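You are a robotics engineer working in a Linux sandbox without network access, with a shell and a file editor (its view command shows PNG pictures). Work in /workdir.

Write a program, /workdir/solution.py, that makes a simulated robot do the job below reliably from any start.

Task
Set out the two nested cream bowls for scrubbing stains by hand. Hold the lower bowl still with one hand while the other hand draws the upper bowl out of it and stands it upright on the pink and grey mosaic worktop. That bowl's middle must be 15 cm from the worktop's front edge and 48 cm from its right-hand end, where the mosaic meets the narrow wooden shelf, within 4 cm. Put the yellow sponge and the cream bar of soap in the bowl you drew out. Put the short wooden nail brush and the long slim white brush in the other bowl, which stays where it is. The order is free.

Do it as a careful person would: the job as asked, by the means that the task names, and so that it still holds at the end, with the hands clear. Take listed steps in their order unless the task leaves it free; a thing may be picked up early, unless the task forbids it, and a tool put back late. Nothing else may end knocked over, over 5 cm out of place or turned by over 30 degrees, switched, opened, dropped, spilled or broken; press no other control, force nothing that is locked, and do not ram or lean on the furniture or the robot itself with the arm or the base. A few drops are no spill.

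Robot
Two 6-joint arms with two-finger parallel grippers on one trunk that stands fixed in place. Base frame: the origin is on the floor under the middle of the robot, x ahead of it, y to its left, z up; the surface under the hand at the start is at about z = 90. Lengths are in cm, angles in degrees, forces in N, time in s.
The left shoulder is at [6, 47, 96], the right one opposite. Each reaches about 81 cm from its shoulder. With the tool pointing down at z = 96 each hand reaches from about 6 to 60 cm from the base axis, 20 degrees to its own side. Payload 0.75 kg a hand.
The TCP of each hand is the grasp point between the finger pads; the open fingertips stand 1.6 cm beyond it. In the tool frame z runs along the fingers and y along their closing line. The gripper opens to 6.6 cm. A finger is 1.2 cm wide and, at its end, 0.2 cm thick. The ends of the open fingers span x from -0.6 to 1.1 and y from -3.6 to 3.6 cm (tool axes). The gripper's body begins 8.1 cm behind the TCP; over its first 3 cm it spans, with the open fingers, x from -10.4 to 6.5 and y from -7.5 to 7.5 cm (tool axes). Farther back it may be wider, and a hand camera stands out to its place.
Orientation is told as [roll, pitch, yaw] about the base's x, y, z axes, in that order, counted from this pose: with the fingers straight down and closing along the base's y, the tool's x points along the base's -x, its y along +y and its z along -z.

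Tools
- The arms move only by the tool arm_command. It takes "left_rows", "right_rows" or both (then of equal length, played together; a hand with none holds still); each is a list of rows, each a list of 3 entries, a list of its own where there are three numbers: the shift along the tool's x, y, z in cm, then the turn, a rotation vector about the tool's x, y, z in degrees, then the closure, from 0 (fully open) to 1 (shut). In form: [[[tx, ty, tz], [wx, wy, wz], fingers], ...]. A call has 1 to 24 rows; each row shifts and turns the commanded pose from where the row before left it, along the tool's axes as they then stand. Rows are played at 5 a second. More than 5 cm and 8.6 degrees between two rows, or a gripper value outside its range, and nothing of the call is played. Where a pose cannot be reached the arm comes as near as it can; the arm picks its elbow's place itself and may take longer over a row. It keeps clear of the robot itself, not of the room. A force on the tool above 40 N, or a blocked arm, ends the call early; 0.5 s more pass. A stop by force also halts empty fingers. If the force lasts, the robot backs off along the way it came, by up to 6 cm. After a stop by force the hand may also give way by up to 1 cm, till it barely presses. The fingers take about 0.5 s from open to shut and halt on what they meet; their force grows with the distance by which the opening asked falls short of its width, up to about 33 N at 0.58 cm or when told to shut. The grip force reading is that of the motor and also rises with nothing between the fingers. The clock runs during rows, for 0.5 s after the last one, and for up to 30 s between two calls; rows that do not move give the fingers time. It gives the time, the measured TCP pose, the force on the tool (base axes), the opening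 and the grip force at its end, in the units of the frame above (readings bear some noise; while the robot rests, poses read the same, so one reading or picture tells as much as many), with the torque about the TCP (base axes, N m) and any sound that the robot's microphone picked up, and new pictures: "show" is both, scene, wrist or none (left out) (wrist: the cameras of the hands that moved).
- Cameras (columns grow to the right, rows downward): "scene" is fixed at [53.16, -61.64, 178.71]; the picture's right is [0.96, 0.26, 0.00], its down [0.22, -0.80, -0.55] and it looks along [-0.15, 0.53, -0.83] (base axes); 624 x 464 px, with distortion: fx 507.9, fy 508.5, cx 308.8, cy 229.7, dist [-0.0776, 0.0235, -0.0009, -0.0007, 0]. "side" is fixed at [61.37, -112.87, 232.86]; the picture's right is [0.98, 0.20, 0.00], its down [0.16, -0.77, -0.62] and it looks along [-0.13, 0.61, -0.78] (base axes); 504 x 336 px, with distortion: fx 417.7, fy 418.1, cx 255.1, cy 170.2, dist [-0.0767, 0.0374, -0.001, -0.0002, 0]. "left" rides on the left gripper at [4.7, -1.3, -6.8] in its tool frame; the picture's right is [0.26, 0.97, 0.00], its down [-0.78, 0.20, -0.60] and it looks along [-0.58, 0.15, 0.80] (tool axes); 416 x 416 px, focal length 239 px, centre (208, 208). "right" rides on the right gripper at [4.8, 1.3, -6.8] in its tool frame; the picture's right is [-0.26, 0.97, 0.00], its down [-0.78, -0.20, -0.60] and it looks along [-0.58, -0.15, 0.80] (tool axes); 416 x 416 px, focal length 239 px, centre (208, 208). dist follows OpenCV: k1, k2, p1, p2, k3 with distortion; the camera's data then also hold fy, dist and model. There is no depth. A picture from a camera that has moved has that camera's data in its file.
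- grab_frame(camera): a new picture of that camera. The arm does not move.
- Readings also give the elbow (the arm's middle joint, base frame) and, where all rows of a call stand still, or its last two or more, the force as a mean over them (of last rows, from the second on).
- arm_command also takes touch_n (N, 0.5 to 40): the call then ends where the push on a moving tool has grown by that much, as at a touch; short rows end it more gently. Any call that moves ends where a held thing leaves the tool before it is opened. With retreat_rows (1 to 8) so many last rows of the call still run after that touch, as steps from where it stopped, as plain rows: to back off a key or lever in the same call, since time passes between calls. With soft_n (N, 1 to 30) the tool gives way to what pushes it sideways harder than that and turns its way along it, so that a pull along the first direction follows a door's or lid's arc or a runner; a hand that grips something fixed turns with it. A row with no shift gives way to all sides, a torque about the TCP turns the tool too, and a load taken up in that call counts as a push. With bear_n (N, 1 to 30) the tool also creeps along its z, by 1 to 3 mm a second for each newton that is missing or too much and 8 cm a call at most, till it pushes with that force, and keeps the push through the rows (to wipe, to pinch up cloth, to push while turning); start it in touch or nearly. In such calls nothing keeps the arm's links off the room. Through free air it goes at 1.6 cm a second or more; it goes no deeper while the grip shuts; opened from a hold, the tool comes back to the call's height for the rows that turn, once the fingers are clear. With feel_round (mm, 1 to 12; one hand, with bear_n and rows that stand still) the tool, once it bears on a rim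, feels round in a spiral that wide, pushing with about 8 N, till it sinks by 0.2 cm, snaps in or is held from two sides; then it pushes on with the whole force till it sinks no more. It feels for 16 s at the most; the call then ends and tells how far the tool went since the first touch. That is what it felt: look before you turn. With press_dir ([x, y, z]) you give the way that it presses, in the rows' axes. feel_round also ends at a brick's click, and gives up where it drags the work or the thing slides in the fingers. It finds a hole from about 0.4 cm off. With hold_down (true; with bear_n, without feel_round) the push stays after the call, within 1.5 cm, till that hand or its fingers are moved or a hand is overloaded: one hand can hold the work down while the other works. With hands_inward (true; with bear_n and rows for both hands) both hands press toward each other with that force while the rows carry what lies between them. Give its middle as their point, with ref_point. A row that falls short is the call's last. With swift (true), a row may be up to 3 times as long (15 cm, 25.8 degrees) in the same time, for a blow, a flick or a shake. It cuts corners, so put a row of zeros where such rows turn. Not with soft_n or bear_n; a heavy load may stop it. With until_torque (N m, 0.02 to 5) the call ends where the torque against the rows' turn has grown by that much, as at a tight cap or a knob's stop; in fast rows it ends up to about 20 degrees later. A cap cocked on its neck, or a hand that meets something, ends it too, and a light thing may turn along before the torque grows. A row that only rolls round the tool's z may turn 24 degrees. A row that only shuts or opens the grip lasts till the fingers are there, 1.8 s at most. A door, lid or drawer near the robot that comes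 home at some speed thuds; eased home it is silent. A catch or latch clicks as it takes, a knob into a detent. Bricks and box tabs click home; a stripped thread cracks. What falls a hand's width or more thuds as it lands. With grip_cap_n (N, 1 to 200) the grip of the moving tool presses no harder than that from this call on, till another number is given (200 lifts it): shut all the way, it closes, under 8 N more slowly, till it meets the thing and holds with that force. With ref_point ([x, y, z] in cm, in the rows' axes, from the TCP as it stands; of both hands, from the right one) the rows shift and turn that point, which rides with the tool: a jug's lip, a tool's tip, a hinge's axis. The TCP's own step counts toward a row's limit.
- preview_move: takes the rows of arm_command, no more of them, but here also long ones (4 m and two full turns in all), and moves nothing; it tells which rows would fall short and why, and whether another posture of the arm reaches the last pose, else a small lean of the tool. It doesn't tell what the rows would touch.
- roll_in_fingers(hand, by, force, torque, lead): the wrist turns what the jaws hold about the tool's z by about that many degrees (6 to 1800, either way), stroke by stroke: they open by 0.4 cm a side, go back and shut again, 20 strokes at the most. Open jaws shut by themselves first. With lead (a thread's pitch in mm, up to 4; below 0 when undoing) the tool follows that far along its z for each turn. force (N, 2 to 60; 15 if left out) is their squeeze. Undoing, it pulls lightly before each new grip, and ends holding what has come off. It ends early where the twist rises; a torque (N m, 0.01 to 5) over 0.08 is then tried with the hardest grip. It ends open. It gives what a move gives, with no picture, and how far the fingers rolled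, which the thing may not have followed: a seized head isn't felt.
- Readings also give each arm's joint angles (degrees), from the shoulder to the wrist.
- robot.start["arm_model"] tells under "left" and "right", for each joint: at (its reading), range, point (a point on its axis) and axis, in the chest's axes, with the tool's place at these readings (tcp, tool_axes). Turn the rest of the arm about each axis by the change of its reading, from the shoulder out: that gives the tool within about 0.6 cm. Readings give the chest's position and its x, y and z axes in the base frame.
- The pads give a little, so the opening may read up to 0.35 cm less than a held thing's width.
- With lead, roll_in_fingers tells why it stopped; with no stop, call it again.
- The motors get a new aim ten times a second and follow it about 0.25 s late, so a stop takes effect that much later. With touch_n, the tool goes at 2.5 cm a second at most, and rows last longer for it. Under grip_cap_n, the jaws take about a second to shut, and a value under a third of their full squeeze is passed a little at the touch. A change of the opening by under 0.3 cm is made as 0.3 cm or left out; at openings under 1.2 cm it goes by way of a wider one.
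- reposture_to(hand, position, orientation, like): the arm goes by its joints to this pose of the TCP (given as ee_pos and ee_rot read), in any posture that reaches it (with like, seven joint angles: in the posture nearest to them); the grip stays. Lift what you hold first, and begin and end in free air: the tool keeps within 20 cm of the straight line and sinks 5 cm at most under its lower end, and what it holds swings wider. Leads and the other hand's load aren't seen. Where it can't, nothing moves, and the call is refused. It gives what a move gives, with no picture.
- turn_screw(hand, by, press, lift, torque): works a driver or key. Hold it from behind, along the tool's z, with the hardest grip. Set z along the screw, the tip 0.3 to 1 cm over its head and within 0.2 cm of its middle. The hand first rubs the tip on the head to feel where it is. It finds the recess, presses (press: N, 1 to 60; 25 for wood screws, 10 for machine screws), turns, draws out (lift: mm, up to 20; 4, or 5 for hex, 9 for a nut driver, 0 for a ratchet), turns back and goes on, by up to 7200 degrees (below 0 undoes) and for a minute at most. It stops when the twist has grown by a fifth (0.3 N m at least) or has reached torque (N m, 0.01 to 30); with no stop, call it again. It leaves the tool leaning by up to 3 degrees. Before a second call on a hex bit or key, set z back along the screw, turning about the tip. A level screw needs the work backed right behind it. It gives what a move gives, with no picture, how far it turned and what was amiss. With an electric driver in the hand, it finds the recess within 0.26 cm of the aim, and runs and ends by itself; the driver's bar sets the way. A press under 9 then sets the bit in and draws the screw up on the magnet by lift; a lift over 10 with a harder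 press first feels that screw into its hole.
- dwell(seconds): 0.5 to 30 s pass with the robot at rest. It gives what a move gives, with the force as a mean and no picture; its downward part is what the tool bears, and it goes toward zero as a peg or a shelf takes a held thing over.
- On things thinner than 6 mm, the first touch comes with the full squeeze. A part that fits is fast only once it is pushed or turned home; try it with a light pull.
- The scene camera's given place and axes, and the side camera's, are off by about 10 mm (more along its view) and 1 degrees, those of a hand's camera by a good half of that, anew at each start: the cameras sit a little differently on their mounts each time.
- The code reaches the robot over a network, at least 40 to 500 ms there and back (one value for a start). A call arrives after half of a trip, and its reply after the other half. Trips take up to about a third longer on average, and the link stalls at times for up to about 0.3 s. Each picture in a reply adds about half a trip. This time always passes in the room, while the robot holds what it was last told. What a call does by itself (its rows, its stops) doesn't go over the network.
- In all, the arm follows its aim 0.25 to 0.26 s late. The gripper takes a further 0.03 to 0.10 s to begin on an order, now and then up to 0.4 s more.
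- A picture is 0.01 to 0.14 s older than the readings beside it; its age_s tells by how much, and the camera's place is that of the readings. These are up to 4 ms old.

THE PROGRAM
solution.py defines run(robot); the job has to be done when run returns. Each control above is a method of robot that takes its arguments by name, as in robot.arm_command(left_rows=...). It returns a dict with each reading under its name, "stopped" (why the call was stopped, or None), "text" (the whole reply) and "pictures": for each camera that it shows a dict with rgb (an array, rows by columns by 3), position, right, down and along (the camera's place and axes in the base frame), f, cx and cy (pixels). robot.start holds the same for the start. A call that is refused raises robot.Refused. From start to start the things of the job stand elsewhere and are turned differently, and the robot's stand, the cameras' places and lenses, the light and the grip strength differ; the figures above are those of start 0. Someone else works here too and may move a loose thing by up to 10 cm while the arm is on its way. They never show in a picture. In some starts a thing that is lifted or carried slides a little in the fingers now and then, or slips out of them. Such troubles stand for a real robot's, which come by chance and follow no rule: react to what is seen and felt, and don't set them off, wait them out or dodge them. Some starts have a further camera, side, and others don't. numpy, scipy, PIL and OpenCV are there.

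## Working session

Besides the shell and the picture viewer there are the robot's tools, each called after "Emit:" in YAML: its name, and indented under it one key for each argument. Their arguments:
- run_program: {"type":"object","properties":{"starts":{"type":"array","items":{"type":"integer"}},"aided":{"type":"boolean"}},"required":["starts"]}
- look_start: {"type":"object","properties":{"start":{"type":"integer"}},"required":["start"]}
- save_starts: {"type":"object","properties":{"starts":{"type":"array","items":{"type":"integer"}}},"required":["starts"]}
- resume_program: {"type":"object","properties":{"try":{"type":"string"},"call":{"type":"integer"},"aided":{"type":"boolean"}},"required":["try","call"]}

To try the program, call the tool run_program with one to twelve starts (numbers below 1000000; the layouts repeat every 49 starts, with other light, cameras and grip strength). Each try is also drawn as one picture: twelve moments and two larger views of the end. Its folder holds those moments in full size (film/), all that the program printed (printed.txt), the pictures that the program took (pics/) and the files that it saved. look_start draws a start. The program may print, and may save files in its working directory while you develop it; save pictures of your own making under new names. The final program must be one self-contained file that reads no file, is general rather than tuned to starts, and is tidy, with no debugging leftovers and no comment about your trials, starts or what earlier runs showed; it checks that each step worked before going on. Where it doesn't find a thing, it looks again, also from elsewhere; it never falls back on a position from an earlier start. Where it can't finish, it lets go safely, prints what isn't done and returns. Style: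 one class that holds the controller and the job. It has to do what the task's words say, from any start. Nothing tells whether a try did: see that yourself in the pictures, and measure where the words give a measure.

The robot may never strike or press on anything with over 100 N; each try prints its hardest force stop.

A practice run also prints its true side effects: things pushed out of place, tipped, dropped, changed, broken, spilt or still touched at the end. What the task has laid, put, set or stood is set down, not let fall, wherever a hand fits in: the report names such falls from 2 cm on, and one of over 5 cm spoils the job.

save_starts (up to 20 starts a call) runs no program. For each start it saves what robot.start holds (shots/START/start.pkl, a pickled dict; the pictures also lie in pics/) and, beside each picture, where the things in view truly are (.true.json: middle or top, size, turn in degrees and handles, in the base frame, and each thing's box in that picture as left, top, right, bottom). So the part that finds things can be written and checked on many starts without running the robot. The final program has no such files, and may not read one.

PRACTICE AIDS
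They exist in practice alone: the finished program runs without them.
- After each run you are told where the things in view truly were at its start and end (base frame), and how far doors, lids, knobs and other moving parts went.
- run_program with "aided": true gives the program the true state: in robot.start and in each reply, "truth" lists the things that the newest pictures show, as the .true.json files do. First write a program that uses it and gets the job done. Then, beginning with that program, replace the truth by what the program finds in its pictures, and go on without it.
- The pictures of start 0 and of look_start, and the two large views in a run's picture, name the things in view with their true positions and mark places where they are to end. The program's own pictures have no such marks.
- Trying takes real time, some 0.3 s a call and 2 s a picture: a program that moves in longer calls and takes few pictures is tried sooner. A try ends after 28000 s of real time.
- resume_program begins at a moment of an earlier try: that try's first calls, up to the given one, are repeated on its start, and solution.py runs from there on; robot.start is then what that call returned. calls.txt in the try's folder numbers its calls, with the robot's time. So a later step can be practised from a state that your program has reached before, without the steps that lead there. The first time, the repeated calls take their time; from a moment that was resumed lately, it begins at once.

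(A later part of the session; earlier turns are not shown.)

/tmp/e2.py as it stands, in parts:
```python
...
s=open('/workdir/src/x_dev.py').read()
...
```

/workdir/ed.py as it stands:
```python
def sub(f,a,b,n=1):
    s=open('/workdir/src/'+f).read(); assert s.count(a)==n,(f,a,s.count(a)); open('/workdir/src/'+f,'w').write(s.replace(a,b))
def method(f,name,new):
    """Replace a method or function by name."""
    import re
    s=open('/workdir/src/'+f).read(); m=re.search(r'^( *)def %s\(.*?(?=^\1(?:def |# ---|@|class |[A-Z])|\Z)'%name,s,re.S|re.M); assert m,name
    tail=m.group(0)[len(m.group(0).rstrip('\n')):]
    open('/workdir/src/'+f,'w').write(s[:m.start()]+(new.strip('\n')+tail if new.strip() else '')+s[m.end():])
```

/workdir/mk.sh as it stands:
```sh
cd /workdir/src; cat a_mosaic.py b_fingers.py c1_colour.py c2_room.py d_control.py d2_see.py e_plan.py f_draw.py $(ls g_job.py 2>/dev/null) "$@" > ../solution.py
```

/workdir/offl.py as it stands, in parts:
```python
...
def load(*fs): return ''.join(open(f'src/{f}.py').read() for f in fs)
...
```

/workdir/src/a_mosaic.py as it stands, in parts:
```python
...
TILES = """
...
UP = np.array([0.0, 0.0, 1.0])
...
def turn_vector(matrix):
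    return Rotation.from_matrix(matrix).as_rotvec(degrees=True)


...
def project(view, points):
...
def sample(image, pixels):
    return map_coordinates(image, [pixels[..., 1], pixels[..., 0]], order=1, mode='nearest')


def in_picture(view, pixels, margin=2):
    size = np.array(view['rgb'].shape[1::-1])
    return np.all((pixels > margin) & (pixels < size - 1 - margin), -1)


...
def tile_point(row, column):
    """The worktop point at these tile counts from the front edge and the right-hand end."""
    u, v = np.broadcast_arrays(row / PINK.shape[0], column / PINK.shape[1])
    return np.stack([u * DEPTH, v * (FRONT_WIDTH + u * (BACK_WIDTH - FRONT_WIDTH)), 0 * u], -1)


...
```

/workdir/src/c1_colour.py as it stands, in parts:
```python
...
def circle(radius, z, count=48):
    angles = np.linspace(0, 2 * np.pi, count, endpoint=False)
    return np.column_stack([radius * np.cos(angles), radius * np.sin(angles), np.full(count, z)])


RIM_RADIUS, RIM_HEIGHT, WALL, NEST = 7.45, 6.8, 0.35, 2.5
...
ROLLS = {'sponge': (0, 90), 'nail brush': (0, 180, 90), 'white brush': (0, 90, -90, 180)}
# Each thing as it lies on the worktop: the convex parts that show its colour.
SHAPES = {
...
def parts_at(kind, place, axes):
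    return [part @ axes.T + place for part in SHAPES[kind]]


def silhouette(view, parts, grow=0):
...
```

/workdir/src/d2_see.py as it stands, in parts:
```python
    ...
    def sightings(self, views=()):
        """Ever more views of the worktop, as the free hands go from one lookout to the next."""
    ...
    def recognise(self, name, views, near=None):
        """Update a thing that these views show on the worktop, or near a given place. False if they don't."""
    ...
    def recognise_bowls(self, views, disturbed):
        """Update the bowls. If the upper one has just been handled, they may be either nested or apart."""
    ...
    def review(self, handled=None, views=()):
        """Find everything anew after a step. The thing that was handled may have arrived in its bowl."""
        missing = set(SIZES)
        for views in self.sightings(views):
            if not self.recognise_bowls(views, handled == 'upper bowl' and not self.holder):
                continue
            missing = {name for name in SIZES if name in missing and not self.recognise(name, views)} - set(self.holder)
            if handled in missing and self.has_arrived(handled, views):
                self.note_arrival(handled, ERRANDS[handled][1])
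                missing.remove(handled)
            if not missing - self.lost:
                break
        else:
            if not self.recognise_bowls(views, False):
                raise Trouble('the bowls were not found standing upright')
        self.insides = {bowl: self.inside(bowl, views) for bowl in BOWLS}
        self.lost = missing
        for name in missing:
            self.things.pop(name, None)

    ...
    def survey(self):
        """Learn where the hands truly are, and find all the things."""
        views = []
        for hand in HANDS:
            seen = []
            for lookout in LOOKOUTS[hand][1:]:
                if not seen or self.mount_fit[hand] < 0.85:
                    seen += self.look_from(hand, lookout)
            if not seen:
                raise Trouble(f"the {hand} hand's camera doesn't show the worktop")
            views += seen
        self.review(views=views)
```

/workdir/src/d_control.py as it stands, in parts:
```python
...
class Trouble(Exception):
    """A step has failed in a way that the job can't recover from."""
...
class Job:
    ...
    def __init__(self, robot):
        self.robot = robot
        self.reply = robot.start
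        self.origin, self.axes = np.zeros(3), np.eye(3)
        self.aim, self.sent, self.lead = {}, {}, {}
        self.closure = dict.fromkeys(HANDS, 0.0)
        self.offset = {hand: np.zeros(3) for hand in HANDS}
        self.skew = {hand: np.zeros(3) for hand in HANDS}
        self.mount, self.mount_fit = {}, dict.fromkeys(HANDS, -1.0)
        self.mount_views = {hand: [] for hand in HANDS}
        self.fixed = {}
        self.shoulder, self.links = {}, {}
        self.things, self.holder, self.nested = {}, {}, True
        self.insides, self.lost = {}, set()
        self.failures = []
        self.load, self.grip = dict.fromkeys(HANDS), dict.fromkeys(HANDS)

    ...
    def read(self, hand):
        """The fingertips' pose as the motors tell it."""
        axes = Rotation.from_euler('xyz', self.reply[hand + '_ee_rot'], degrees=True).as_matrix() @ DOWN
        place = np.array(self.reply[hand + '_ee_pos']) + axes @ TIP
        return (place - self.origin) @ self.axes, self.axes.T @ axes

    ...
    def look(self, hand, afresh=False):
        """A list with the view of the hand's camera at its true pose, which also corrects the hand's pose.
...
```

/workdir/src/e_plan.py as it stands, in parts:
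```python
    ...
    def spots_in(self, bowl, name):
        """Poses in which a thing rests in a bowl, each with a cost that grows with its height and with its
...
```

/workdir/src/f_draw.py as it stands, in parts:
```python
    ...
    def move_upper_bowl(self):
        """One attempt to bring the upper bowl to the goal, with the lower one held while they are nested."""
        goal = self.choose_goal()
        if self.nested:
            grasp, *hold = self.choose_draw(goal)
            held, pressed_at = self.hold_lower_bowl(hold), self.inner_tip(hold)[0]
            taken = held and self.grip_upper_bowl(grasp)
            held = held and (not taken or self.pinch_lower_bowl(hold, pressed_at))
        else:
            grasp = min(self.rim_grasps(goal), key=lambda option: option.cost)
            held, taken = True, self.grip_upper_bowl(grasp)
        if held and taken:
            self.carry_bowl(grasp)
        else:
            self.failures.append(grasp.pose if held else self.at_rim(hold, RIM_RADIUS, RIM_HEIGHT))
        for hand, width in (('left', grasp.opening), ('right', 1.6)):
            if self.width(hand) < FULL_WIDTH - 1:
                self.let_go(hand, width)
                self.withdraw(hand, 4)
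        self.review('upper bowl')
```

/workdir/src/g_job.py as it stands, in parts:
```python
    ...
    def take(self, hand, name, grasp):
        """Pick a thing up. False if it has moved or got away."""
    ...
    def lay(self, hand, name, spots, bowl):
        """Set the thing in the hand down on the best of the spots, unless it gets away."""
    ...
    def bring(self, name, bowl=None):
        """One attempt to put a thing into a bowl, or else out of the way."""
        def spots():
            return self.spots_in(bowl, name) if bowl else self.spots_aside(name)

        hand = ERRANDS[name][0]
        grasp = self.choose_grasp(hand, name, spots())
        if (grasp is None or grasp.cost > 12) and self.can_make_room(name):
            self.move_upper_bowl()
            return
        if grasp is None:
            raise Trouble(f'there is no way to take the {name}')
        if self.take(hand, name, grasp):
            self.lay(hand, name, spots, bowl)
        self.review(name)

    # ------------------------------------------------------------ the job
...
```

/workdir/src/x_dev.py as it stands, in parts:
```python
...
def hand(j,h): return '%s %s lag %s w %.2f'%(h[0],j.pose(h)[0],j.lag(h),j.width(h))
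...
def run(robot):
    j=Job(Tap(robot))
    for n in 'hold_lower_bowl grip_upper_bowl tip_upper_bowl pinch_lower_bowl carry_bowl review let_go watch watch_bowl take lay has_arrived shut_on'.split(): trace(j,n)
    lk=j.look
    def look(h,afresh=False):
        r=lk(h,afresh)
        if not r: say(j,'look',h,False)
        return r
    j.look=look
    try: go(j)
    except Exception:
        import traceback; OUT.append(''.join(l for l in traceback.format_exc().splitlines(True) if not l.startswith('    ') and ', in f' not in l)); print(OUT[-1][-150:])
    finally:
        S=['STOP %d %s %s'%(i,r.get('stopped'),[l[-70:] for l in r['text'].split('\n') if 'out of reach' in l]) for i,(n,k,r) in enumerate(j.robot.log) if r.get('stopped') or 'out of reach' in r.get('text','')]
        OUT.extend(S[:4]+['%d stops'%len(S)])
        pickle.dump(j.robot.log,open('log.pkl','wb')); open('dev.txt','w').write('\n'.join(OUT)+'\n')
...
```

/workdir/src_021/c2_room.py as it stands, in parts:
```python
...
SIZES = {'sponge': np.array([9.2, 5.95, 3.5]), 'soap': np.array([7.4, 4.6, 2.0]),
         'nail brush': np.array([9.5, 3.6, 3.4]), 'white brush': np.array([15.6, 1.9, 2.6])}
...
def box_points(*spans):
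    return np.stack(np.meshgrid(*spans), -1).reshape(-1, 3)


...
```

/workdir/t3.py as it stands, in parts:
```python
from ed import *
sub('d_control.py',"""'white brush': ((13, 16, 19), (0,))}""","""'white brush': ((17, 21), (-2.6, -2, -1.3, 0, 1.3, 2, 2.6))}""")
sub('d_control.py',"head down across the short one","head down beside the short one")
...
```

```bash
cd /workdir && cat summ3.py && python summ3.py 024 && python summ3.py 022 && sh dv.sh 024_start6 '_bowl' 200 | head -40; cat dv.sh
```

```text
"""summ3.py RUN...: short summary of dev logs"""
import sys,re,glob
for r in sys.argv[1:]:
  for d in sorted(glob.glob(f'runs/{r}*'),key=lambda d:int(d.split('start')[1])):
    try: T=open(d+'/dev.txt').read()
    except Exception: print(d,'no log'); continue
    L=T.split('\n'); bad=[' '.join(l.split()[:1]+l.split()[2:6]) for l in L if re.match(r'\d+ \d+s',l) and ' False' in l]
    fin={}
    for l in L:
        m=re.match(r' +(lower|upper|sponge|soap|nail brush|white brush) true \[(.*?)\] t(\d+)',l)
        if m: fin[m.group(1)]=([float(x) for x in m.group(2).split()],int(m.group(3)))
    import numpy as np
    def rel(n,b):
        if n not in fin or b not in fin: return n[:5]+' ?'
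        d=np.array(fin[n][0])-fin[b][0]; return '%s r%.1f z%.1f t%d'%(n[:5],np.hypot(*d[:2]),fin[n][0][2],fin[n][1])
    print(d[5:],'reviews',T.count(' review'),'goal %.1f'%np.hypot(*(np.array(fin['upper'][0][:2])-[15,48])) if 'upper' in fin else '',*[rel(*a) for a in(('soap','upper'),('sponge','upper'),('nail brush','lower'),('white brush','lower'))],L[-2],'TRACEBACK' if 'Traceback' in T else '',sep=' | ')
    if bad: print('    ',bad[:12])
024_start1 | reviews | 6 | goal 1.6 | soap r0.0 z2.8 t1 | spong r1.1 z5.2 t0 | nail  r0.5 z3.6 t9 | white r2.5 z6.1 t21 | 0 stops | 
     ['99 shut_on left soap False', '133 shut_on left sponge False', '164 shut_on right nail brush', '197 shut_on right white brush']
024_start3 | reviews | 6 | goal 1.7 | soap r0.2 z2.8 t3 | spong r1.3 z5.2 t0 | nail  r0.7 z3.6 t11 | white r2.7 z6.0 t42 | 0 stops | 
     ['109 shut_on left soap False', '145 shut_on left sponge False', '179 shut_on right nail brush', '214 shut_on right white brush']
024_start5 | reviews | 6 | goal 2.0 | soap r0.1 z2.8 t2 | spong r0.1 z5.2 t0 | nail  r1.1 z3.7 t22 | white r3.1 z6.0 t31 | 0 stops | 
     ['96 shut_on left soap False', '132 shut_on left sponge False', '166 shut_on right nail brush', '200 shut_on right white brush']
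024_start6 | reviews | 7 | goal 1.1 | soap r0.1 z2.8 t1 | spong r0.2 z5.3 t0 | nail  r0.4 z3.5 t7 | white r2.6 z6.2 t18 | 0 stops | 
     ['62 pinch_lower_bowl False l [17.4', '174 shut_on left soap False', '213 shut_on left sponge False', '254 shut_on right nail brush', '292 shut_on right white brush']
024_start7 | reviews | 7 | goal 1.1 | soap r0.1 z2.8 t2 | spong r0.7 z5.2 t0 | nail  r0.6 z3.6 t10 | white r2.4 z6.1 t35 | 1 stops | 
     ['40 look left False', '104 shut_on left soap False', '117 look left False', '126 look left False', '130 look left False', '130 watch_bowl upper bowl False', '147 shut_on left sponge False', '165 take right nail brush', '197 shut_on right nail brush', '231 shut_on right white brush']
024_start17 | reviews | 8 | goal 1.5 | soap r0.1 z2.8 t1 | spong r0.5 z5.3 t0 | nail  r0.6 z3.6 t10 | white r2.9 z6.0 t39 | 1 stops | 
     ['81 take left soap False', '113 shut_on left soap False', '146 shut_on left sponge False', '184 shut_on right nail brush', '194 watch white brush False', '194 take right white brush', '228 shut_on right white brush']
024_start19 | reviews | 6 | goal 1.5 | soap r0.1 z2.8 t1 | spong r0.5 z5.3 t0 | nail  r0.5 z3.6 t6 | white r2.6 z6.1 t62 | 0 stops | 
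     ['104 shut_on left soap False', '137 shut_on left sponge False', '170 shut_on right nail brush', '206 shut_on right white brush']
024_start35 | reviews | 7 | goal 1.4 | soap r0.1 z2.8 t1 | spong r0.6 z5.2 t0 | nail  r0.4 z3.5 t6 | white r2.4 z6.4 t46 | 0 stops | 
     ['76 look left False', '78 watch soap False', '78 take left soap False', '114 shut_on left soap False', '146 shut_on left sponge False', '181 shut_on right nail brush', '214 shut_on right white brush']
024_start37 | reviews | 7 | goal 1.8 | soap r0.1 z2.8 t1 | spong r0.2 z5.3 t0 | nail  r0.9 z3.5 t15 | white r4.3 z5.7 t30 | 1 stops | 
     ['95 shut_on left soap False', '131 shut_on left sponge False', '153 take right nail brush', '185 shut_on right nail brush', '221 shut_on right white brush']
024_start39 | reviews | 6 | goal 1.3 | soap r0.1 z2.8 t1 | spong r0.3 z5.3 t0 | nail  r0.7 z3.5 t10 | white r3.8 z6.1 t21 | 0 stops | 
     ['94 shut_on left soap False', '128 shut_on left sponge False', '163 shut_on right nail brush', '195 shut_on right white brush']
022_start20 | reviews | 8 | goal 1.0 | soap r0.2 z2.8 t5 | spong r0.3 z5.2 t0 | nail  r0.6 z3.5 t9 | white r3.3 z6.1 t20 | 1 stops | 
     ['72 watch soap False', '72 take left soap False', '89 take left soap False', '138 look left False', '140 look left False']
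022_start22 | reviews | 6 | goal 1.6 | soap r0.2 z2.8 t4 | spong r1.6 z5.1 t0 | nail  r0.4 z3.6 t7 | white r3.2 z6.1 t21 | 0 stops | 
     ['118 look left False', '120 look left False', '121 look left False']
022_start25 | reviews | 6 | goal 1.5 | soap r0.4 z2.8 t5 | spong r0.9 z5.2 t0 | nail  r0.5 z3.5 t8 | white r4.0 z5.9 t27 | 0 stops | 
     ['118 look left False']
022_start26 | reviews | 6 | goal 1.5 | soap r0.1 z2.8 t2 | spong r0.8 z5.2 t0 | nail  r0.4 z3.6 t4 | white r2.4 z6.2 t25 | 0 stops | 
022_start29 | reviews | 7 | goal 2.2 | soap r0.0 z2.8 t1 | spong r0.5 z5.3 t0 | nail  r0.6 z3.4 t12 | white r4.1 z6.1 t22 | 0 stops | 
     ['80 watch soap False', '80 take left soap False']
022_start30 | reviews | 6 | goal 1.7 | soap r0.1 z2.8 t1 | spong r0.2 z5.3 t0 | nail  r0.6 z3.6 t9 | white r2.8 z6.1 t25 | 0 stops | 
022_start31 | reviews | 6 | goal 1.5 | soap r0.1 z2.8 t1 | spong r0.3 z5.3 t0 | nail  r0.3 z3.5 t4 | white r2.6 z6.1 t72 | 0 stops | 
     ['13 look right False']
022_start32 | reviews | 6 | goal 1.4 | soap r0.1 z2.8 t1 | spong r0.5 z5.2 t0 | nail  r0.2 z3.5 t5 | white r1.3 z6.3 t18 | 0 stops | 
022_start33 | reviews | 7 | goal 1.1 | soap r0.1 z2.8 t1 | spong r0.7 z5.3 t0 | nail  r0.4 z3.5 t7 | white r2.5 z6.2 t18 | 0 stops | 
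     ['83 watch soap False', '83 take left soap False']
022_start34 | reviews | 8 | goal 2.2 | soap r0.1 z2.8 t2 | spong r0.8 z5.2 t0 | nail  r0.5 z3.5 t8 | white r2.6 z6.1 t19 | 0 stops | 
     ['158 watch white brush False', '158 take right white brush', '171 watch white brush False', '171 take right white brush']
15 23s watch_bowl lower bowl True l [ 7.98 58.3 21.35] lag [-0.03 0.19 0.39] w 6.60 r [17.44 17.4 12.31] lag [-0.31 -0.21 -0.12] w 1.39 | lower true [18. 29. 3.4] t0 err [-0.02 0.06] 
18 26s watch_bowl lower bowl True l [ 7.97 58.3 21.39] lag [-0.03 0.2 0.43] w 6.60 r [18.1 20.03 7.69] lag [ 0.06 -0.11 0.27] w 1.39 | lower true [18. 29. 3.4] t0 err [ 0.02 0.09] 
25 32s watch_bowl lower bowl True l [ 7.94 58.28 21.49] lag [-0.07 0.18 0.53] w 6.60 r [17.9 21.32 6.99] lag [-0.06 0.13 0.19] w 1.39 | lower true [18. 29.2 3.4] t0 err [ 0.06 0.1] 
31 38s hold_lower_bowl True l [ 7.93 58.29 21.58] lag [-0.07 0.19 0.62] w 6.60 r [18.07 21.66 6.52] lag [-0.08 0.22 0.71] w 1.46 | lower true [18. 29.2 3.4] t0 err [ 0.06 0.1]  | upper true [18. 29.6 
36 46s watch_bowl upper bowl True l [16.34 37.14 10.52] lag [-0.09 -0.15 0.64] w 2.60 r [18.11 21.63 6.51] lag [-0.04 0.19 0.7 ] w 1.47 | upper true [18. 29.6 5.9] t0 err [-0.01 -0.08] 
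39 50s grip_upper_bowl True l [17.41 36.37 7.7 ] lag [-0.25 -0.18 0.6 ] w 0.42 r [18.13 21.65 6.51] lag [-0.03 0.2 0.7 ] w 1.46 | lower true [18. 29.3 3.4] t0 err [ 0.06 -0.]  | upper true [18. 29.7 5
40 52s tip_upper_bowl l [17.41 36.69 7.72] lag [-0.25 -0.06 -0.71] w 0.45 r [18. 21.66 6.26] lag [-0.15 0.21 0.45] w 1.40 | lower true [18. 29.6 3.4] t0 err [ 0.06 -0.3]  | upper true [17.8 30. 6. ] t
62 75s pinch_lower_bowl False l [17.4 36.51 8.09] lag [-0.01 0.13 0.39] w 0.40 r [18.06 20.65 13.67] lag [-0.07 -0.] w 1.39 | lower true [17.9 29.9 3.5] t1 err [ 0.16 -0.6 -0.1 ]  | upper true [18. 29
63 77s let_go left l [17.41 36.5 8.06] lag [-0. 0.13 0.36] w 2.60
65 80s let_go right r [18.08 20.63 14.06] lag [-0.05 -0.02 0.38] w 1.69 | s lower 0.32 | f stack n4 0.61 | f lower n4 0.22 | s stack 0.34 | s lower 1.06 | f stack n6 0.67 | f lower n6 0.31 | s stack 1
78 94s review upper bowl | lower true [17.9 29.9 3.4] t0 err [ 0.02 0.06]  | sponge true [28. 46.5 1.4] t0 err [ 0.03 0.07] 1 | soap true [27. 62. 1.] t0 err [0.08 0.06] 1 | nail brush true [31.1 7.8 
81 103s watch_bowl lower bowl True l [ 6.19 60.58 19.04] lag [-0.02 0. 0.05] w 6.60 r [11.98 20.22 12.23] lag [-0.06 -0.01 -0.1 ] w 1.36 | lower true [17.9 29.9 3.4] t0 err [ 0.04 -0.01] 
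83 105s watch_bowl lower bowl True l [ 6.19 60.61 18.98] lag [-0.02 0.03 -0.01] w 6.60 r [13.41 21.84 7.82] lag [ 0.04 -0.1 0.03] w 1.36 | lower true [17.9 29.9 3.4] t0 err [ 0.14 -0.01] 
92 113s watch_bowl lower bowl True l [ 6.22 60.61 18.92] lag [ 0.01 0.03 -0.07] w 6.60 r [14.18 22.99 6.99] lag [ 0.05 -0.19 -0.04] w 1.36 | lower true [18. 30.2 3.4] t0 err [ 0.09 -0.03] 
102 123s hold_lower_bowl True l [ 6.22 60.62 18.85] lag [ 0.02 0.05 -0.14] w 6.60 r [14.25 23.44 6.55] lag [0.22 0.18 1.08] w 1.44 | lower true [18. 30.2 3.4] t0 err [ 0.09 -0.03]  | upper true [18.1 
106 127s watch_bowl upper bowl True l [17.7 37.93 10.58] lag [-0.33 0.02 0.38] w 2.60 r [14.25 23.44 6.56] lag [0.22 0.18 1.09] w 1.44 | upper true [18.1 30.5 5.9] t0 err [-0.05 -0.09] 
111 133s grip_upper_bowl True l [18.69 37.24 7.72] lag [-0.25 -0.21 0.54] w 0.34 r [14.27 23.35 6.29] lag [0.24 0.09 0.82] w 1.40 | lower true [18.1 30.3 3.4] t0 err [-0.01 -0.13]  | upper true [18.3 
112 135s tip_upper_bowl l [18.56 37.37 7.99] lag [-0.48 -0.27 -0.65] w 0.30 r [14.27 23.36 6.29] lag [0.24 0.09 0.82] w 1.43 | lower true [18.1 30.3 3.4] t0 err [-0.01 -0.13]  | upper true [18.2 30.5 
120 144s pinch_lower_bowl True l [18.52 37.4 8.21] lag [-0.52 -0.23 -0.43] w 0.30 r [14.46 24.21 6.13] lag [0.03 0.05 0.21] w 0.59 | lower true [18.2 30.2 3.4] t1 err [-0.11 -0.03]  | upper true [18.2
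128 156s carry_bowl l [14.18 55.38 5.3 ] lag [-0.09 0.18 -0.12] w 0.30 r [14.44 24.18 6.07] lag [0. 0.02 0.15] w 0.57 | lower true [18.2 30.2 3.5] t1 err [-0.11 -0.03 -0.1 ]  | upper true [14.2 48.7 3
129 158s let_go left l [14.19 55.43 5.3 ] lag [-0.08 0.22 -0.12] w 2.60
131 162s let_go right r [14.44 24.17 6.04] lag [0. 0.01 0.12] w 1.57 | s lower 0.35 | f stack n4 0.04 | f lower n4 0.00 | s stack 0.37 | s lower 1.14 | f stack n6 0.20 | f lower n6 0.49 | s lower 1.14
144 174s review upper bowl | lower true [18.2 30.3 3.4] t0 err [ 0.13 -0.05]  | sponge true [28. 46.5 1.4] t0 err [ 0.05 0.13] 0 | soap true [27. 62. 1.] t0 err [0.08 0.37] -1 | nail brush true [31.1 
146 180s watch soap True | soap true [27. 62. 1.] t0 err [0.07 0.13] 1 | f soap n1 0.84
150 184s watch soap True | soap true [27. 62. 1.] t0 err [0.11 0.03] 0
156 193s shut_on left soap True l [26.83 61.92 0.51] lag [-0.26 -0.12 0.18] w 4.72 | soap true [26.9 62. 1. ] t0 err [0.01 0.04] 0
157 196s take left soap True l [26.6 63.09 9.11] lag [-0.14 -0.04 -0.36] w 4.72 | soap true [26.7 63.2 9.6] t1 err [ 0.11 0.05 -0.16] 0 | f upper n1 0.91
159 198s watch_bowl upper bowl True l [14.09 48.64 9.81] lag [0. 0.03 0.3 ] w 4.72 r [ 2.25 7.87 19.11] lag [ 0.19 -0. -0.02] w 6.57 | upper true [14.2 48.7 3.4] t0 err [-0.18 -0.08] 
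172 212s let_go left l [14.13 48.65 1.81] lag [ 0.1 -0.02 1.13] w 5.37
174 220s shut_on left soap False l [13.96 48.58 9.75] lag [-0.07 -0.04 0.28] w 0.00 | soap true [14.2 48.6 2.8] t1 err [ 0.07 -0.07 -0.64] 1
175 221s let_go left l [14.01 48.62 9.79] lag [-0.01 0. 0.33] w 6.57
175 221s lay left soap upper bowl l [14.01 48.62 9.79] lag [-0.01 0. 0.33] w 6.57 | soap true [14.2 48.6 2.8] t1 err [ 0.07 -0.07 -0.64] 1 | upper true [14.2 48.7 3.4] t0 err [-0.18 -0.08]  | s lower 
188 230s has_arrived soap True | soap true [14.2 48.6 2.8] t1 err [ 0.07 -0.07 -0.64] 1
188 230s review soap | lower true [18.2 30.3 3.4] t0 err [ 0.14 -0.05]  | sponge true [28. 46.5 1.4] t0 err [ 0.04 0.13] -0 | soap true [14.2 48.6 2.8] t1 err [ 0.12 0.11 -0.09] 1 | nail brush true [3
190 238s watch sponge True | sponge true [28. 46.5 1.4] t0 err [-0.02 -0.] 1 | f spong n1 0.65
193 242s watch sponge True | sponge true [28. 46.5 1.4] t0 err [-0.01 0.06] -0
196 248s shut_on left sponge True l [28.01 46.97 1.23] lag [0.17 0.02 0.48] w 4.84 | sponge true [28.1 46.4 1.4] t0 err [ 0.09 0.16] -0
197 251s take left sponge True l [29.51 57.61 9.96] lag [-0.08 -0.03 -0.09] w 4.82 | sponge true [29.6 57. 10. ] t0 err [0.04 0.1 0.12] -4 | f upper n1 0.77
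199 253s watch_bowl upper bowl True l [14.12 53.75 11.38] lag [0.03 0.11 0.2 ] w 4.82 r [ 2.25 8.08 19.04] lag [0.2 0.09 0.01] w 6.57 | upper true [14.2 48.7 3.4] t0 err [-0.06 0.01] 
211 265s let_go left l [14.32 49.13 5.36] lag [0.01 0.2 0.31] w 6.60
# dv.sh RUN [from-pattern]
awk -v p="$2" 'p==""||$0~p{on=1} on' runs/$1/dev.txt | tr -s ' ' | sed -z 's/ \n / | /g; s/\n / | /g; s/lean \[0. 0.\]//g; s/ -\?0\. \]/]/g' | cut -c1-${3:-230}
```

```bash
cd /workdir && cat > tipst.py <<'E'
import re,glob,sys,numpy as np
np.set_printoptions(precision=2,suppress=True,linewidth=200)
def nums(s): return np.array([float(x) for x in s.split()])
for r in sys.argv[1:]:
  for d in sorted(glob.glob(f'runs/{r}*')):
    try: T=open(d+'/dev.txt').read().replace('\n      ',' | ')
    except Exception: continue
    st={}
    for l in T.split('\n'):
        m=re.match(r'\d+ \d+s (hold_lower_bowl|grip_upper_bowl|tip_upper_bowl|pinch_lower_bowl|carry_bowl) (True|False)? ?l \[(.*?)\] lag \[(.*?)\] w (\S+) r \[(.*?)\] lag \[(.*?)\] w (\S+).*lower true \[(.*?)\] t(\d+).*upper true \[(.*?)\] t(\d+)',l)
        if not m: continue
        k=m.group(1); st[k]=dict(ok=m.group(2),l=nums(m.group(3)),ll=nums(m.group(4)),r=nums(m.group(6)),rl=nums(m.group(7)),lo=nums(m.group(9)),lot=m.group(10),up=nums(m.group(11)),ut=m.group(12),w=m.group(8))
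        if k=='pinch_lower_bowl' and 'tip_upper_bowl' in st:
            h,g,t,p=[st[x] for x in('hold_lower_bowl','grip_upper_bowl','tip_upper_bowl','pinch_lower_bowl')]
            print(d[5:].ljust(12),p['ok'],'lagz %.2f %.2f'%(g['ll'][2],t['ll'][2]),'rise %.2f %.2f'%(t['l'][2]-g['l'][2],p['l'][2]-g['l'][2]),'up z %.1f t%s / %.1f t%s'%(t['up'][2],t['ut'],p['up'][2],p['ut']),'rz %.2f %.2f %.2f'%(h['r'][2],g['r'][2],t['r'][2]),'lower moved',*['%.1f'%np.hypot(*(x['lo']-h['lo'])[:2]) for x in(g,t,p)],'w',p['w'])
E
python tipst.py 019 020 021 022 023 024
```

```text
019_start14  False lagz 0.49 -0.88 rise 1.36 0.39 up z 8.0 t7 / 6.0 t2 rz 6.33 6.03 7.13 lower moved 0.1 0.2 0.2 w 1.41
019_start14  False lagz 0.36 -0.67 rise 1.73 0.33 up z 8.3 t7 / 6.0 t2 rz 6.31 5.99 7.04 lower moved 0.2 0.4 0.4 w 1.41
019_start2   False lagz 0.64 -0.79 rise 1.29 0.40 up z 7.7 t6 / 6.0 t2 rz 6.33 6.32 7.01 lower moved 0.2 1.5 1.2 w 1.39
019_start2   False lagz 0.50 -0.68 rise 1.50 0.32 up z 8.0 t6 / 6.0 t2 rz 6.30 6.30 7.02 lower moved 0.2 1.3 1.1 w 1.39
019_start2   True lagz 0.53 -0.50 rise 0.29 0.36 up z 6.7 t7 / 6.8 t6 rz 6.32 6.30 6.32 lower moved 0.1 0.3 0.4 w 0.55
019_start27  True lagz 0.62 -0.53 rise 0.20 0.33 up z 6.9 t6 / 7.0 t6 rz 6.30 6.29 6.31 lower moved 0.1 0.3 0.4 w 0.63
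019_start28  True lagz -0.39 -1.52 rise 0.17 0.39 up z 6.8 t6 / 7.0 t6 rz 6.31 6.33 6.33 lower moved 0.1 0.3 0.3 w 0.47
019_start3   True lagz 0.59 -0.63 rise 0.14 0.18 up z 6.8 t6 / 6.8 t6 rz 6.31 6.28 6.31 lower moved 0.1 0.2 0.4 w 0.75
019_start7   True lagz 0.07 -1.15 rise 0.06 0.14 up z 6.7 t7 / 6.8 t7 rz 6.36 6.29 6.17 lower moved 0.3 0.3 0.4 w 0.60
020_start10  True lagz 0.50 -0.51 rise 0.31 0.45 up z 7.0 t7 / 7.1 t7 rz 6.36 6.35 6.36 lower moved 0.2 0.4 0.4 w 0.73
020_start11  True lagz 0.62 -0.44 rise 0.26 0.39 up z 6.8 t7 / 6.9 t7 rz 6.34 6.32 6.32 lower moved 0.2 0.2 0.3 w 0.62
020_start12  True lagz 0.67 -0.55 rise 0.13 0.28 up z 6.9 t6 / 7.0 t6 rz 6.33 6.30 6.31 lower moved 0.1 0.1 0.1 w 0.65
020_start13  True lagz -0.20 -1.25 rise 0.28 0.41 up z 6.9 t6 / 7.0 t6 rz 6.26 6.22 6.23 lower moved 0.1 0.2 0.2 w 0.61
020_start14  True lagz 0.54 -0.63 rise 0.24 0.42 up z 6.8 t7 / 6.9 t7 rz 6.36 6.34 6.35 lower moved 0.1 0.1 0.5 w 0.63
020_start2   True lagz 0.24 -0.68 rise 0.37 0.48 up z 7.0 t6 / 7.1 t6 rz 6.53 6.28 6.31 lower moved 0.4 0.4 0.4 w 0.78
020_start8   True lagz -0.15 -1.13 rise 0.38 0.42 up z 6.7 t6 / 6.6 t6 rz 6.35 6.35 6.35 lower moved 0.0 0.1 0.2 w 0.68
020_start9   True lagz 0.59 -0.52 rise 0.20 0.39 up z 7.1 t7 / 7.3 t7 rz 6.31 6.30 6.31 lower moved 0.2 0.2 0.3 w 0.61
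021_start15  True lagz -0.15 -1.37 rise 0.13 0.27 up z 7.0 t10 / 7.2 t9 rz 6.45 6.44 6.28 lower moved 0.0 0.1 0.1 w 0.72
021_start16  True lagz -0.22 -1.45 rise 0.10 0.30 up z 7.2 t11 / 7.5 t11 rz 6.41 6.30 6.28 lower moved 0.1 0.2 0.2 w 0.65
021_start17  True lagz 0.73 -0.47 rise 0.10 0.27 up z 7.0 t7 / 7.1 t7 rz 6.46 6.26 6.25 lower moved 0.1 0.3 0.3 w 0.62
021_start18  True lagz 0.46 -0.43 rise 0.43 0.54 up z 6.8 t7 / 6.8 t6 rz 6.41 6.39 6.40 lower moved 0.1 0.3 0.4 w 0.72
021_start19  True lagz 0.36 -0.53 rise 0.48 0.62 up z 7.3 t7 / 7.5 t7 rz 6.43 6.23 6.24 lower moved 0.1 0.0 0.1 w 0.61
021_start20  True lagz 0.51 -0.44 rise 0.31 0.39 up z 7.2 t10 / 7.2 t10 rz 6.31 6.24 6.25 lower moved 0.1 0.1 0.1 w 0.61
021_start21  True lagz -0.21 -1.30 rise 0.26 0.43 up z 6.8 t6 / 6.4 t2 rz 6.50 6.35 6.37 lower moved 0.0 0.1 0.3 w 0.62
021_start22  True lagz -0.23 -1.42 rise 0.15 0.36 up z 7.8 t11 / 8.1 t12 rz 6.32 6.33 6.33 lower moved 0.1 0.1 0.1 w 0.76
021_start23  True lagz 0.17 -0.56 rise 0.59 0.67 up z 7.3 t7 / 7.4 t7 rz 6.41 6.20 6.15 lower moved 0.2 0.2 0.2 w 0.69
021_start24  True lagz 0.71 -0.40 rise 0.29 0.44 up z 7.0 t8 / 7.2 t8 rz 6.51 6.24 6.27 lower moved 0.2 0.3 0.4 w 0.63
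022_start20  True lagz 0.52 -0.48 rise 0.31 0.42 up z 7.2 t11 / 7.3 t11 rz 6.46 6.33 6.24 lower moved 0.2 0.3 0.4 w 0.58
022_start22  True lagz -0.35 -1.54 rise 0.12 0.32 up z 7.7 t11 / 7.9 t11 rz 6.44 6.33 6.34 lower moved 0.1 0.1 0.2 w 0.76
022_start25  True lagz 0.36 -0.91 rise 0.09 0.30 up z 7.3 t11 / 7.6 t11 rz 6.34 6.32 6.32 lower moved 0.1 0.1 0.1 w 0.64
022_start26  True lagz 0.34 -0.53 rise 0.49 0.60 up z 7.2 t6 / 7.3 t6 rz 6.47 6.30 6.30 lower moved 0.0 0.1 0.1 w 0.80
022_start29  True lagz 0.19 -0.64 rise 0.45 0.65 up z 7.0 t5 / 7.2 t5 rz 6.54 6.28 6.30 lower moved 0.4 0.4 0.4 w 0.73
022_start30  True lagz -0.39 -1.47 rise 0.24 0.42 up z 6.9 t7 / 7.1 t7 rz 6.32 6.30 6.29 lower moved 0.1 0.1 0.2 w 0.58
022_start31  True lagz -0.18 -1.24 rise 0.24 0.38 up z 6.8 t6 / 6.9 t6 rz 6.29 6.22 6.24 lower moved 0.1 0.1 0.2 w 0.57
022_start32  True lagz 0.29 -0.85 rise 0.20 0.38 up z 7.0 t7 / 7.2 t7 rz 6.35 6.30 6.32 lower moved 0.0 0.0 0.2 w 0.67
022_start33  True lagz 0.50 -0.60 rise 0.23 0.41 up z 6.8 t6 / 7.0 t7 rz 6.35 6.37 6.23 lower moved 0.1 0.4 0.4 w 0.65
022_start34  True lagz -0.11 -1.25 rise 0.21 0.34 up z 6.9 t6 / 7.0 t6 rz 6.33 6.30 6.34 lower moved 0.1 0.1 0.1 w 0.61
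023_start0   True lagz -0.13 -1.38 rise 0.07 0.22 up z 6.7 t7 / 6.9 t7 rz 6.45 6.30 6.26 lower moved 0.1 0.5 0.6 w 0.51
023_start14  True lagz 0.39 -0.71 rise 0.30 0.47 up z 6.8 t7 / 7.0 t7 rz 6.32 6.34 6.35 lower moved 0.1 0.1 0.1 w 0.78
023_start19  True lagz 0.51 -0.58 rise 0.24 0.34 up z 6.9 t7 / 7.0 t7 rz 6.51 6.31 6.24 lower moved 0.1 0.3 0.3 w 0.53
023_start36  True lagz -0.35 -1.60 rise 0.02 0.25 up z 6.8 t8 / 7.1 t8 rz 6.46 6.22 6.24 lower moved 0.2 0.3 0.3 w 0.60
023_start38  True lagz -0.05 -1.27 rise 0.12 0.25 up z 6.7 t6 / 6.7 t6 rz 6.35 6.32 6.34 lower moved 0.1 0.1 0.5 w 0.71
023_start4   True lagz -0.26 -1.36 rise 0.17 0.37 up z 6.7 t6 / 6.5 t4 rz 6.52 6.31 6.29 lower moved 0.2 0.2 0.4 w 0.68
024_start1   True lagz -0.40 -1.70 rise 0.06 0.26 up z 7.2 t10 / 7.4 t10 rz 6.44 6.28 6.28 lower moved 0.1 0.1 0.1 w 0.75
024_start17  True lagz 0.43 -0.58 rise 0.28 0.50 up z 7.3 t7 / 7.5 t7 rz 6.35 6.29 6.31 lower moved 0.2 0.2 0.3 w 0.60
024_start19  True lagz 0.59 -0.47 rise 0.27 0.39 up z 7.2 t7 / 7.3 t7 rz 6.24 6.24 6.24 lower moved 0.2 0.3 0.3 w 0.61
024_start3   True lagz 0.47 -0.65 rise 0.26 0.35 up z 6.9 t6 / 7.0 t6 rz 6.39 6.37 6.34 lower moved 0.0 0.1 0.3 w 0.87
024_start35  True lagz 0.31 -0.55 rise 0.46 0.64 up z 7.0 t6 / 7.1 t7 rz 6.54 6.32 6.32 lower moved 0.1 0.2 0.2 w 0.64
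024_start37  True lagz 0.31 -0.67 rise 0.37 0.51 up z 7.2 t6 / 7.3 t6 rz 6.47 6.29 6.30 lower moved 0.0 0.0 0.1 w 0.72
024_start39  True lagz 0.46 -0.71 rise 0.16 0.33 up z 6.9 t6 / 7.1 t7 rz 6.46 6.33 6.28 lower moved 0.2 0.2 0.3 w 0.59
024_start5   True lagz 0.46 -0.74 rise 0.10 0.32 up z 6.8 t6 / 7.1 t6 rz 6.48 6.28 6.27 lower moved 0.1 0.3 0.3 w 0.73
024_start6   False lagz 0.60 -0.71 rise 0.02 0.39 up z 6.0 t0 / 6.0 t2 rz 6.52 6.51 6.26 lower moved 0.1 0.4 0.7 w 1.39
024_start6   True lagz 0.54 -0.65 rise 0.27 0.49 up z 6.9 t8 / 7.1 t8 rz 6.55 6.29 6.29 lower moved 0.1 0.1 0.2 w 0.59
024_start7   True lagz -0.07 -1.31 rise 0.06 0.22 up z 6.7 t7 / 6.8 t6 rz 6.32 6.30 6.32 lower moved 0.2 0.2 0.6 w 0.70
```

```bash
cd /workdir && cp -r src src_024 && cat > p1.py <<'E'
from ed import *
sub('c1_colour.py',"""# Each thing as it lies on the worktop""","""# The mix of yellowness, redness and brightness by which each thing stands out in a bowl, and by how much at least.
SIGNS = {'sponge': ((1, 0, 0), 0.4), 'soap': ((0, 0, 1), 0.6), 'nail brush': ((0, 2, 0), 0.13),
         'white brush': ((-2, 0, 0), 0.18)}
# Each thing as it lies on the worktop""")
s=open('src/c1_colour.py').read().rstrip('\n')+'''


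def shows_in_bowl(view, kind, pose, bowl):
    """Whether a thing, at about this pose, stands out against the inside of the bowl at that place."""
    mix, least = SIGNS[kind]
    signal = view['colour'] @ np.float32(mix)
    opening = silhouette(view, [circle(RIM_RADIUS - 0.6, RIM_HEIGHT) + bowl])
    for shift in box_points(*[np.arange(-1.5, 1.6, 0.5)] * 2, [0]):
        parts = parts_at(kind, pose[0] + shift, pose[1])
        own = silhouette(view, parts) & opening
        around = silhouette(view, parts, 8) & opening & ~own
        if min(own.sum(), around.sum()) > 150 and np.median(signal[own]) - np.median(signal[around]) > least:
            return True
    return False
'''
open('src/c1_colour.py','w').write(s)
method('d2_see.py','inside','')
method('d2_see.py','has_arrived','')
method('d2_see.py','review','''
    def review(self, views=(), bowls_handled=False):
        """Find everything anew after a step. What shows nowhere, and isn't in a bowl, is lost."""
        missing = set(SIZES)
        for views in self.sightings(views):
            if self.recognise_bowls(views, bowls_handled and not self.holder):
                missing = {name for name in SIZES if name in missing and not self.recognise(name, views)}
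                if not missing - self.lost - set(self.holder):
                    break
        else:
            if not self.recognise_bowls(views, False):
                raise Trouble('the bowls were not found standing upright')
        self.lost = missing - set(self.holder)
        for name in self.lost:
            self.things.pop(name, None)
''')
method('d2_see.py','note_arrival','''
    def note_arrival(self, name, bowl, pose):
        """The thing has come to rest in the bowl, about at the pose it had in the hand. It may have tipped a little."""
        def unlike(spot):
            return np.linalg.norm(np.r_[(spot[0] - pose[0])[:2], turn_vector(spot[1] @ pose[1].T) / 10])

        place, axes = min((spot for _, spot in self.spots_in(bowl, name)), key=unlike)
        self.things[name], self.holder[name] = (place + 0.4 * UP, axes), bowl
        self.lost.discard(name)

    def check_arrival(self, hand, name, bowl):
        """After a thing has left the hand: it is in the bowl if the hand's camera shows it there, or if it left
        over the bowl and shows nowhere else."""
        pose, middle = self.things[name], self.things[bowl][0]
        over = np.linalg.norm((pose[0] - middle)[:2]) < RIM_RADIUS
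        if over and any(shows_in_bowl(view, name, pose, middle) for view in self.look(hand)):
            self.note_arrival(name, bowl, pose)
        self.review()
        if over and name in self.lost:
            self.note_arrival(name, bowl, pose)
''')
sub('d2_see.py',"self.review(views=views)","self.review(views)")
sub('f_draw.py',"self.review('upper bowl')","self.review(bowls_handled=True)")
sub('d_control.py',"""        self.insides, self.lost = {}, set()
        self.failures = []
""","""        self.lost, self.failures = set(), []
""")
sub('g_job.py',"""        if self.take(hand, name, grasp):
            self.lay(hand, name, spots, bowl)
        self.review(name)
""","""        taken = self.take(hand, name, grasp)
        if taken:
            self.lay(hand, name, spots, bowl)
        if taken and bowl:
            self.check_arrival(hand, name, bowl)
        else:
            self.review()
""")
sub('x_dev.py',"has_arrived shut_on","note_arrival shut_on")
E
python p1.py; sed -n 1,200p src/d2_see.py | sed -n 52,125p
```

```text
    def recognise(self, name, views, near=None):
        """Update a thing that these views show on the worktop, or near a given place. False if they don't."""
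        if name in BOWLS and self.nested:
            score, place, _ = search(views, 'stack', self.covers(*BOWLS), near)
            return score > 0.35 and self.fit_stack(views, place)
        score, place, yaw = search(views, name, self.covers(name), near)
        slides = np.arange(-4.5, 5, 1.5) if name == 'white brush' else (0,)
        return score > (0.45 if name in self.holder else 0.3) and self.fit_thing(name, views, place, yaw, slides=slides)

    def recognise_bowls(self, views, disturbed):
        """Update the bowls. If the upper one has just been handled, they may be either nested or apart."""
        near = self.things['lower bowl'][0] if 'lower bowl' in self.things else None
        if disturbed:
            covers = self.covers(*BOWLS)
            _, place, _ = search(views, 'lower bowl', covers, near)
            self.nested = fit_lying(views, 'stack', place, 0, covers)[2] > fit_lying(views, 'lower bowl', place, 0, covers)[2]
            self.things.pop('upper bowl', None)
        return self.recognise('lower bowl', views, near) and (self.nested or self.recognise('upper bowl', views))

    def review(self, views=(), bowls_handled=False):
        """Find everything anew after a step. What shows nowhere, and isn't in a bowl, is lost."""
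        missing = set(SIZES)
        for views in self.sightings(views):
            if self.recognise_bowls(views, bowls_handled and not self.holder):
                missing = {name for name in SIZES if name in missing and not self.recognise(name, views)}
                if not missing - self.lost - set(self.holder):
                    break
        else:
            if not self.recognise_bowls(views, False):
                raise Trouble('the bowls were not found standing upright')
        self.lost = missing - set(self.holder)
        for name in self.lost:
            self.things.pop(name, None)

    def note_arrival(self, name, bowl, pose):
        """The thing has come to rest in the bowl, about at the pose it had in the hand. It may have tipped a little."""
        def unlike(spot):
            return np.linalg.norm(np.r_[(spot[0] - pose[0])[:2], turn_vector(spot[1] @ pose[1].T) / 10])

        place, axes = min((spot for _, spot in self.spots_in(bowl, name)), key=unlike)
        self.things[name], self.holder[name] = (place + 0.4 * UP, axes), bowl
        self.lost.discard(name)

    def check_arrival(self, hand, name, bowl):
        """After a thing has left the hand: it is in the bowl if the hand's camera shows it there, or if it left
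        over the bowl and shows nowhere else."""
        pose, middle = self.things[name], self.things[bowl][0]
        over = np.linalg.norm((pose[0] - middle)[:2]) < RIM_RADIUS
        if over and any(shows_in_bowl(view, name, pose, middle) for view in self.look(hand)):
            self.note_arrival(name, bowl, pose)
        self.review()
        if over and name in self.lost:
            self.note_arrival(name, bowl, pose)

    def watch_bowl(self, name, views, play=0.02):
        """Update a bowl from a hand's views, or else from the fixed cameras. False if it isn't where it was."""
        views = views or self.fixed_views()
        if not self.nested:
            return self.fit_thing(name, views, self.things[name][0], 0)
        lower, upper = (self.things[bowl][0] for bowl in BOWLS)
        return self.fit_stack(views, lower, (upper - lower)[:2], play)

    def watch(self, name, views, either_way):
        """Update a loose thing from a hand's views, or else from the fixed cameras. False if it has moved."""
        was, was_axes = self.things[name]
        if not self.fit_thing(name, views or self.fixed_views(), was, turn_vector(was_axes)[2], either_way=either_way):
            return False
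        place, axes = self.things[name]
        along, across, _ = (place - was) @ axes
        return np.hypot(along / 1.6, across / 1.2) < 1 and axes[:, 0] @ was_axes[:, 0] > np.cos(np.radians(10))

    def survey(self):
        """Learn where the hands truly are, and find all the things."""
```

```bash
cd /workdir && cat > p2.py <<'E'
from ed import *
sub('d2_see.py',"""                missing = {name for name in SIZES if name in missing and not self.recognise(name, views)}
                if not missing - self.lost - set(self.holder):
                    break
""","""                found = {name for name in SIZES if name in missing and self.recognise(name, views)}
                missing -= found | set(self.holder)
                if missing <= self.lost:
                    break
""")
E
python p2.py; cat offl.py; cat replay.py; sh mk.sh x_dev.py; cat > til.py <<'E'
from offl import *
import glob
rows=[list(r) for r in TILES.split()]
Q=[(i,j) for i,r in enumerate(rows) for j,c in enumerate(r)]
acc={q:[] for q in Q}
for d in sorted(glob.glob('runs/024*')):
    A=pickle.load(open(d+'/after.pkl','rb'))
    for name,bowl,v,things,holder,T in A:
        v['colour']=v['colour'].astype(np.float32)
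        cov=silhouette(v,[p for n,ps in things.items() for p in parts_at(n,*ps)],4)|v['hidden']
        for i,j in Q:
            r,c=len(rows)-1-i,len(rows[0])-1-j
            P=tile_point(r+np.array([.3,.5,.7])[:,None],c+np.array([.3,.5,.7])[None]).reshape(-1,3)
            px=project(v,P); ok=in_picture(v,px)&((P-v['p'])@v['R'][:,2]>1)&(sample(cov*1.,px)==0)&(np.linalg.norm(P-v['p'],axis=1)<45)
            if ok.sum()>2: acc[i,j].append(np.median(sample(v['colour'][...,1],px[ok])))
for (i,j),a in acc.items():
    m=np.median(a) if a else np.nan
    if rows[i][j]=='?' or (a and len(a)>1 and (m>.09)!=(rows[i][j]=='#')): print(i,j,rows[i][j],len(a),round(float(m),2))
E
python til.py
```

```text
import pickle,time,sys
from summ2 import truth
def load(*fs): return ''.join(open(f'src/{f}.py').read() for f in fs)
import os
exec(load(*[f for f in('a_mosaic','b_fingers','c1_colour','c2_room','d_control','d2_see','e_plan','f_draw','g_job') if os.path.exists(f'src/{f}.py')]))
np.set_printoptions(precision=1,suppress=True,linewidth=220)
class R: pass
NM={'sponge':('sponge',90),'soap':('soap bar',90),'nail brush':('nail brush',0),'white brush':('stain brush',90),'lower bowl':('lower',0),'upper bowl':('upper',0)}
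def job(s):
    r=R(); r.start=pickle.load(open(f'shots/{s}/start.pkl','rb')); j=Job(r); T=truth(s); w=T['mosaic worktop']['top']; j.origin=np.array([w[0]-26,w[1]-34,90])
    st=r.start
    for h in HANDS:
        m=st['arm_model'][h]; J=np.array([m['point'][1],m['point'][3],m['point'][5],m['tcp']]); j.shoulder[h]=np.array(st['chest position'])+J[0]-j.origin; j.links[h]=np.linalg.norm(np.diff(J,axis=0),axis=1); j.take_aim(h)
        v=j.given_view(st['pictures'][h]); p,A=j.read(h); j.mount[h]={**v,'p':(v['p']-p)@A,'R':A.T@v['R']}
    for n,(tn,dy) in NM.items():
        t=T[tn]; c=np.array(t['centre'])-j.origin; c[2]=2.5*(n=='upper bowl'); j.things[n]=c,turn(UP*(t.get('yaw',0)+dy))
    return j
import pickle,sys,io,contextlib,os,numpy as np
class Fake:
    class Refused(Exception): pass
    def __init__(s,L): s.L=L; s.i=0; s.start=L[0][2]
    def __getattr__(s,n):
        def f(**k):
            s.i+=1; assert s.L[s.i][0]==n,(s.i,n,s.L[s.i][0]); return s.L[s.i][2]
        return f
def views(run):
    """Every registration of a run: the guess, the result and the truth."""
    L=pickle.load(open(f'runs/{run}/log.pkl','rb')); G={}; exec(open(f'runs/{run}/solution.py').read(),G)
    F=Fake(L); out=[]; old=G['register']
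    w=[t for t in L[0][2]['truth'] if t['name']=='mosaic worktop'][0]['top']; o=np.array([w[0]-26,w[1]-34,90])
    slim=lambda v:None if v is None else {k:(v[k].astype(np.uint8) if k=='rgb' else v[k]) for k in v if k!='log'}
    def register(view,hidden,spread):
        v=old(view,hidden,spread)
        out.append(dict(guess=slim({**view,'hidden':hidden}),view=slim(v),spread=spread,truth=L[F.i][2].get('truth',[]),o=o,n=F.i,hand=L[F.i][1].get('camera','fixed'),run=run))
        return v
    G['register']=register; d=os.getcwd(); os.chdir('/tmp')
    try:
        with contextlib.redirect_stdout(io.StringIO()): G['run'](F)
    except Exception as e: print(run,repr(e))
    os.chdir(d); return out
if __name__=='__main__':
    for r in sys.argv[1:]:
        V=views(r); print(r,[(v['n'],v['hand'][0],v['view'] and v['view'].get('agreeing')) for v in V]); pickle.dump(V,open(f'data/{r}.pkl','wb'))
10 5 ? 23 -0.01
10 6 ? 19 0.21
10 7 ? 20 0.27
10 8 ? 16 -0.01
10 9 ? 15 0.26
11 5 ? 16 0.21
11 6 ? 16 -0.01
11 7 ? 17 -0.01
11 8 ? 13 0.28
11 9 ? 9 0.22
13 10 ? 4 0.23
13 11 ? 6 -0.01
13 12 ? 2 0.21
13 13 ? 0 nan
14 11 ? 4 0.31
14 12 ? 0 nan
14 13 ? 0 nan
15 9 . 2 0.24
15 10 ? 2 0.29
15 11 ? 5 0.02
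15 12 ? 2 -0.01
15 13 ? 0 nan
16 11 ? 2 0.22
16 12 ? 3 0.01
18 1 # 2 0.09
```

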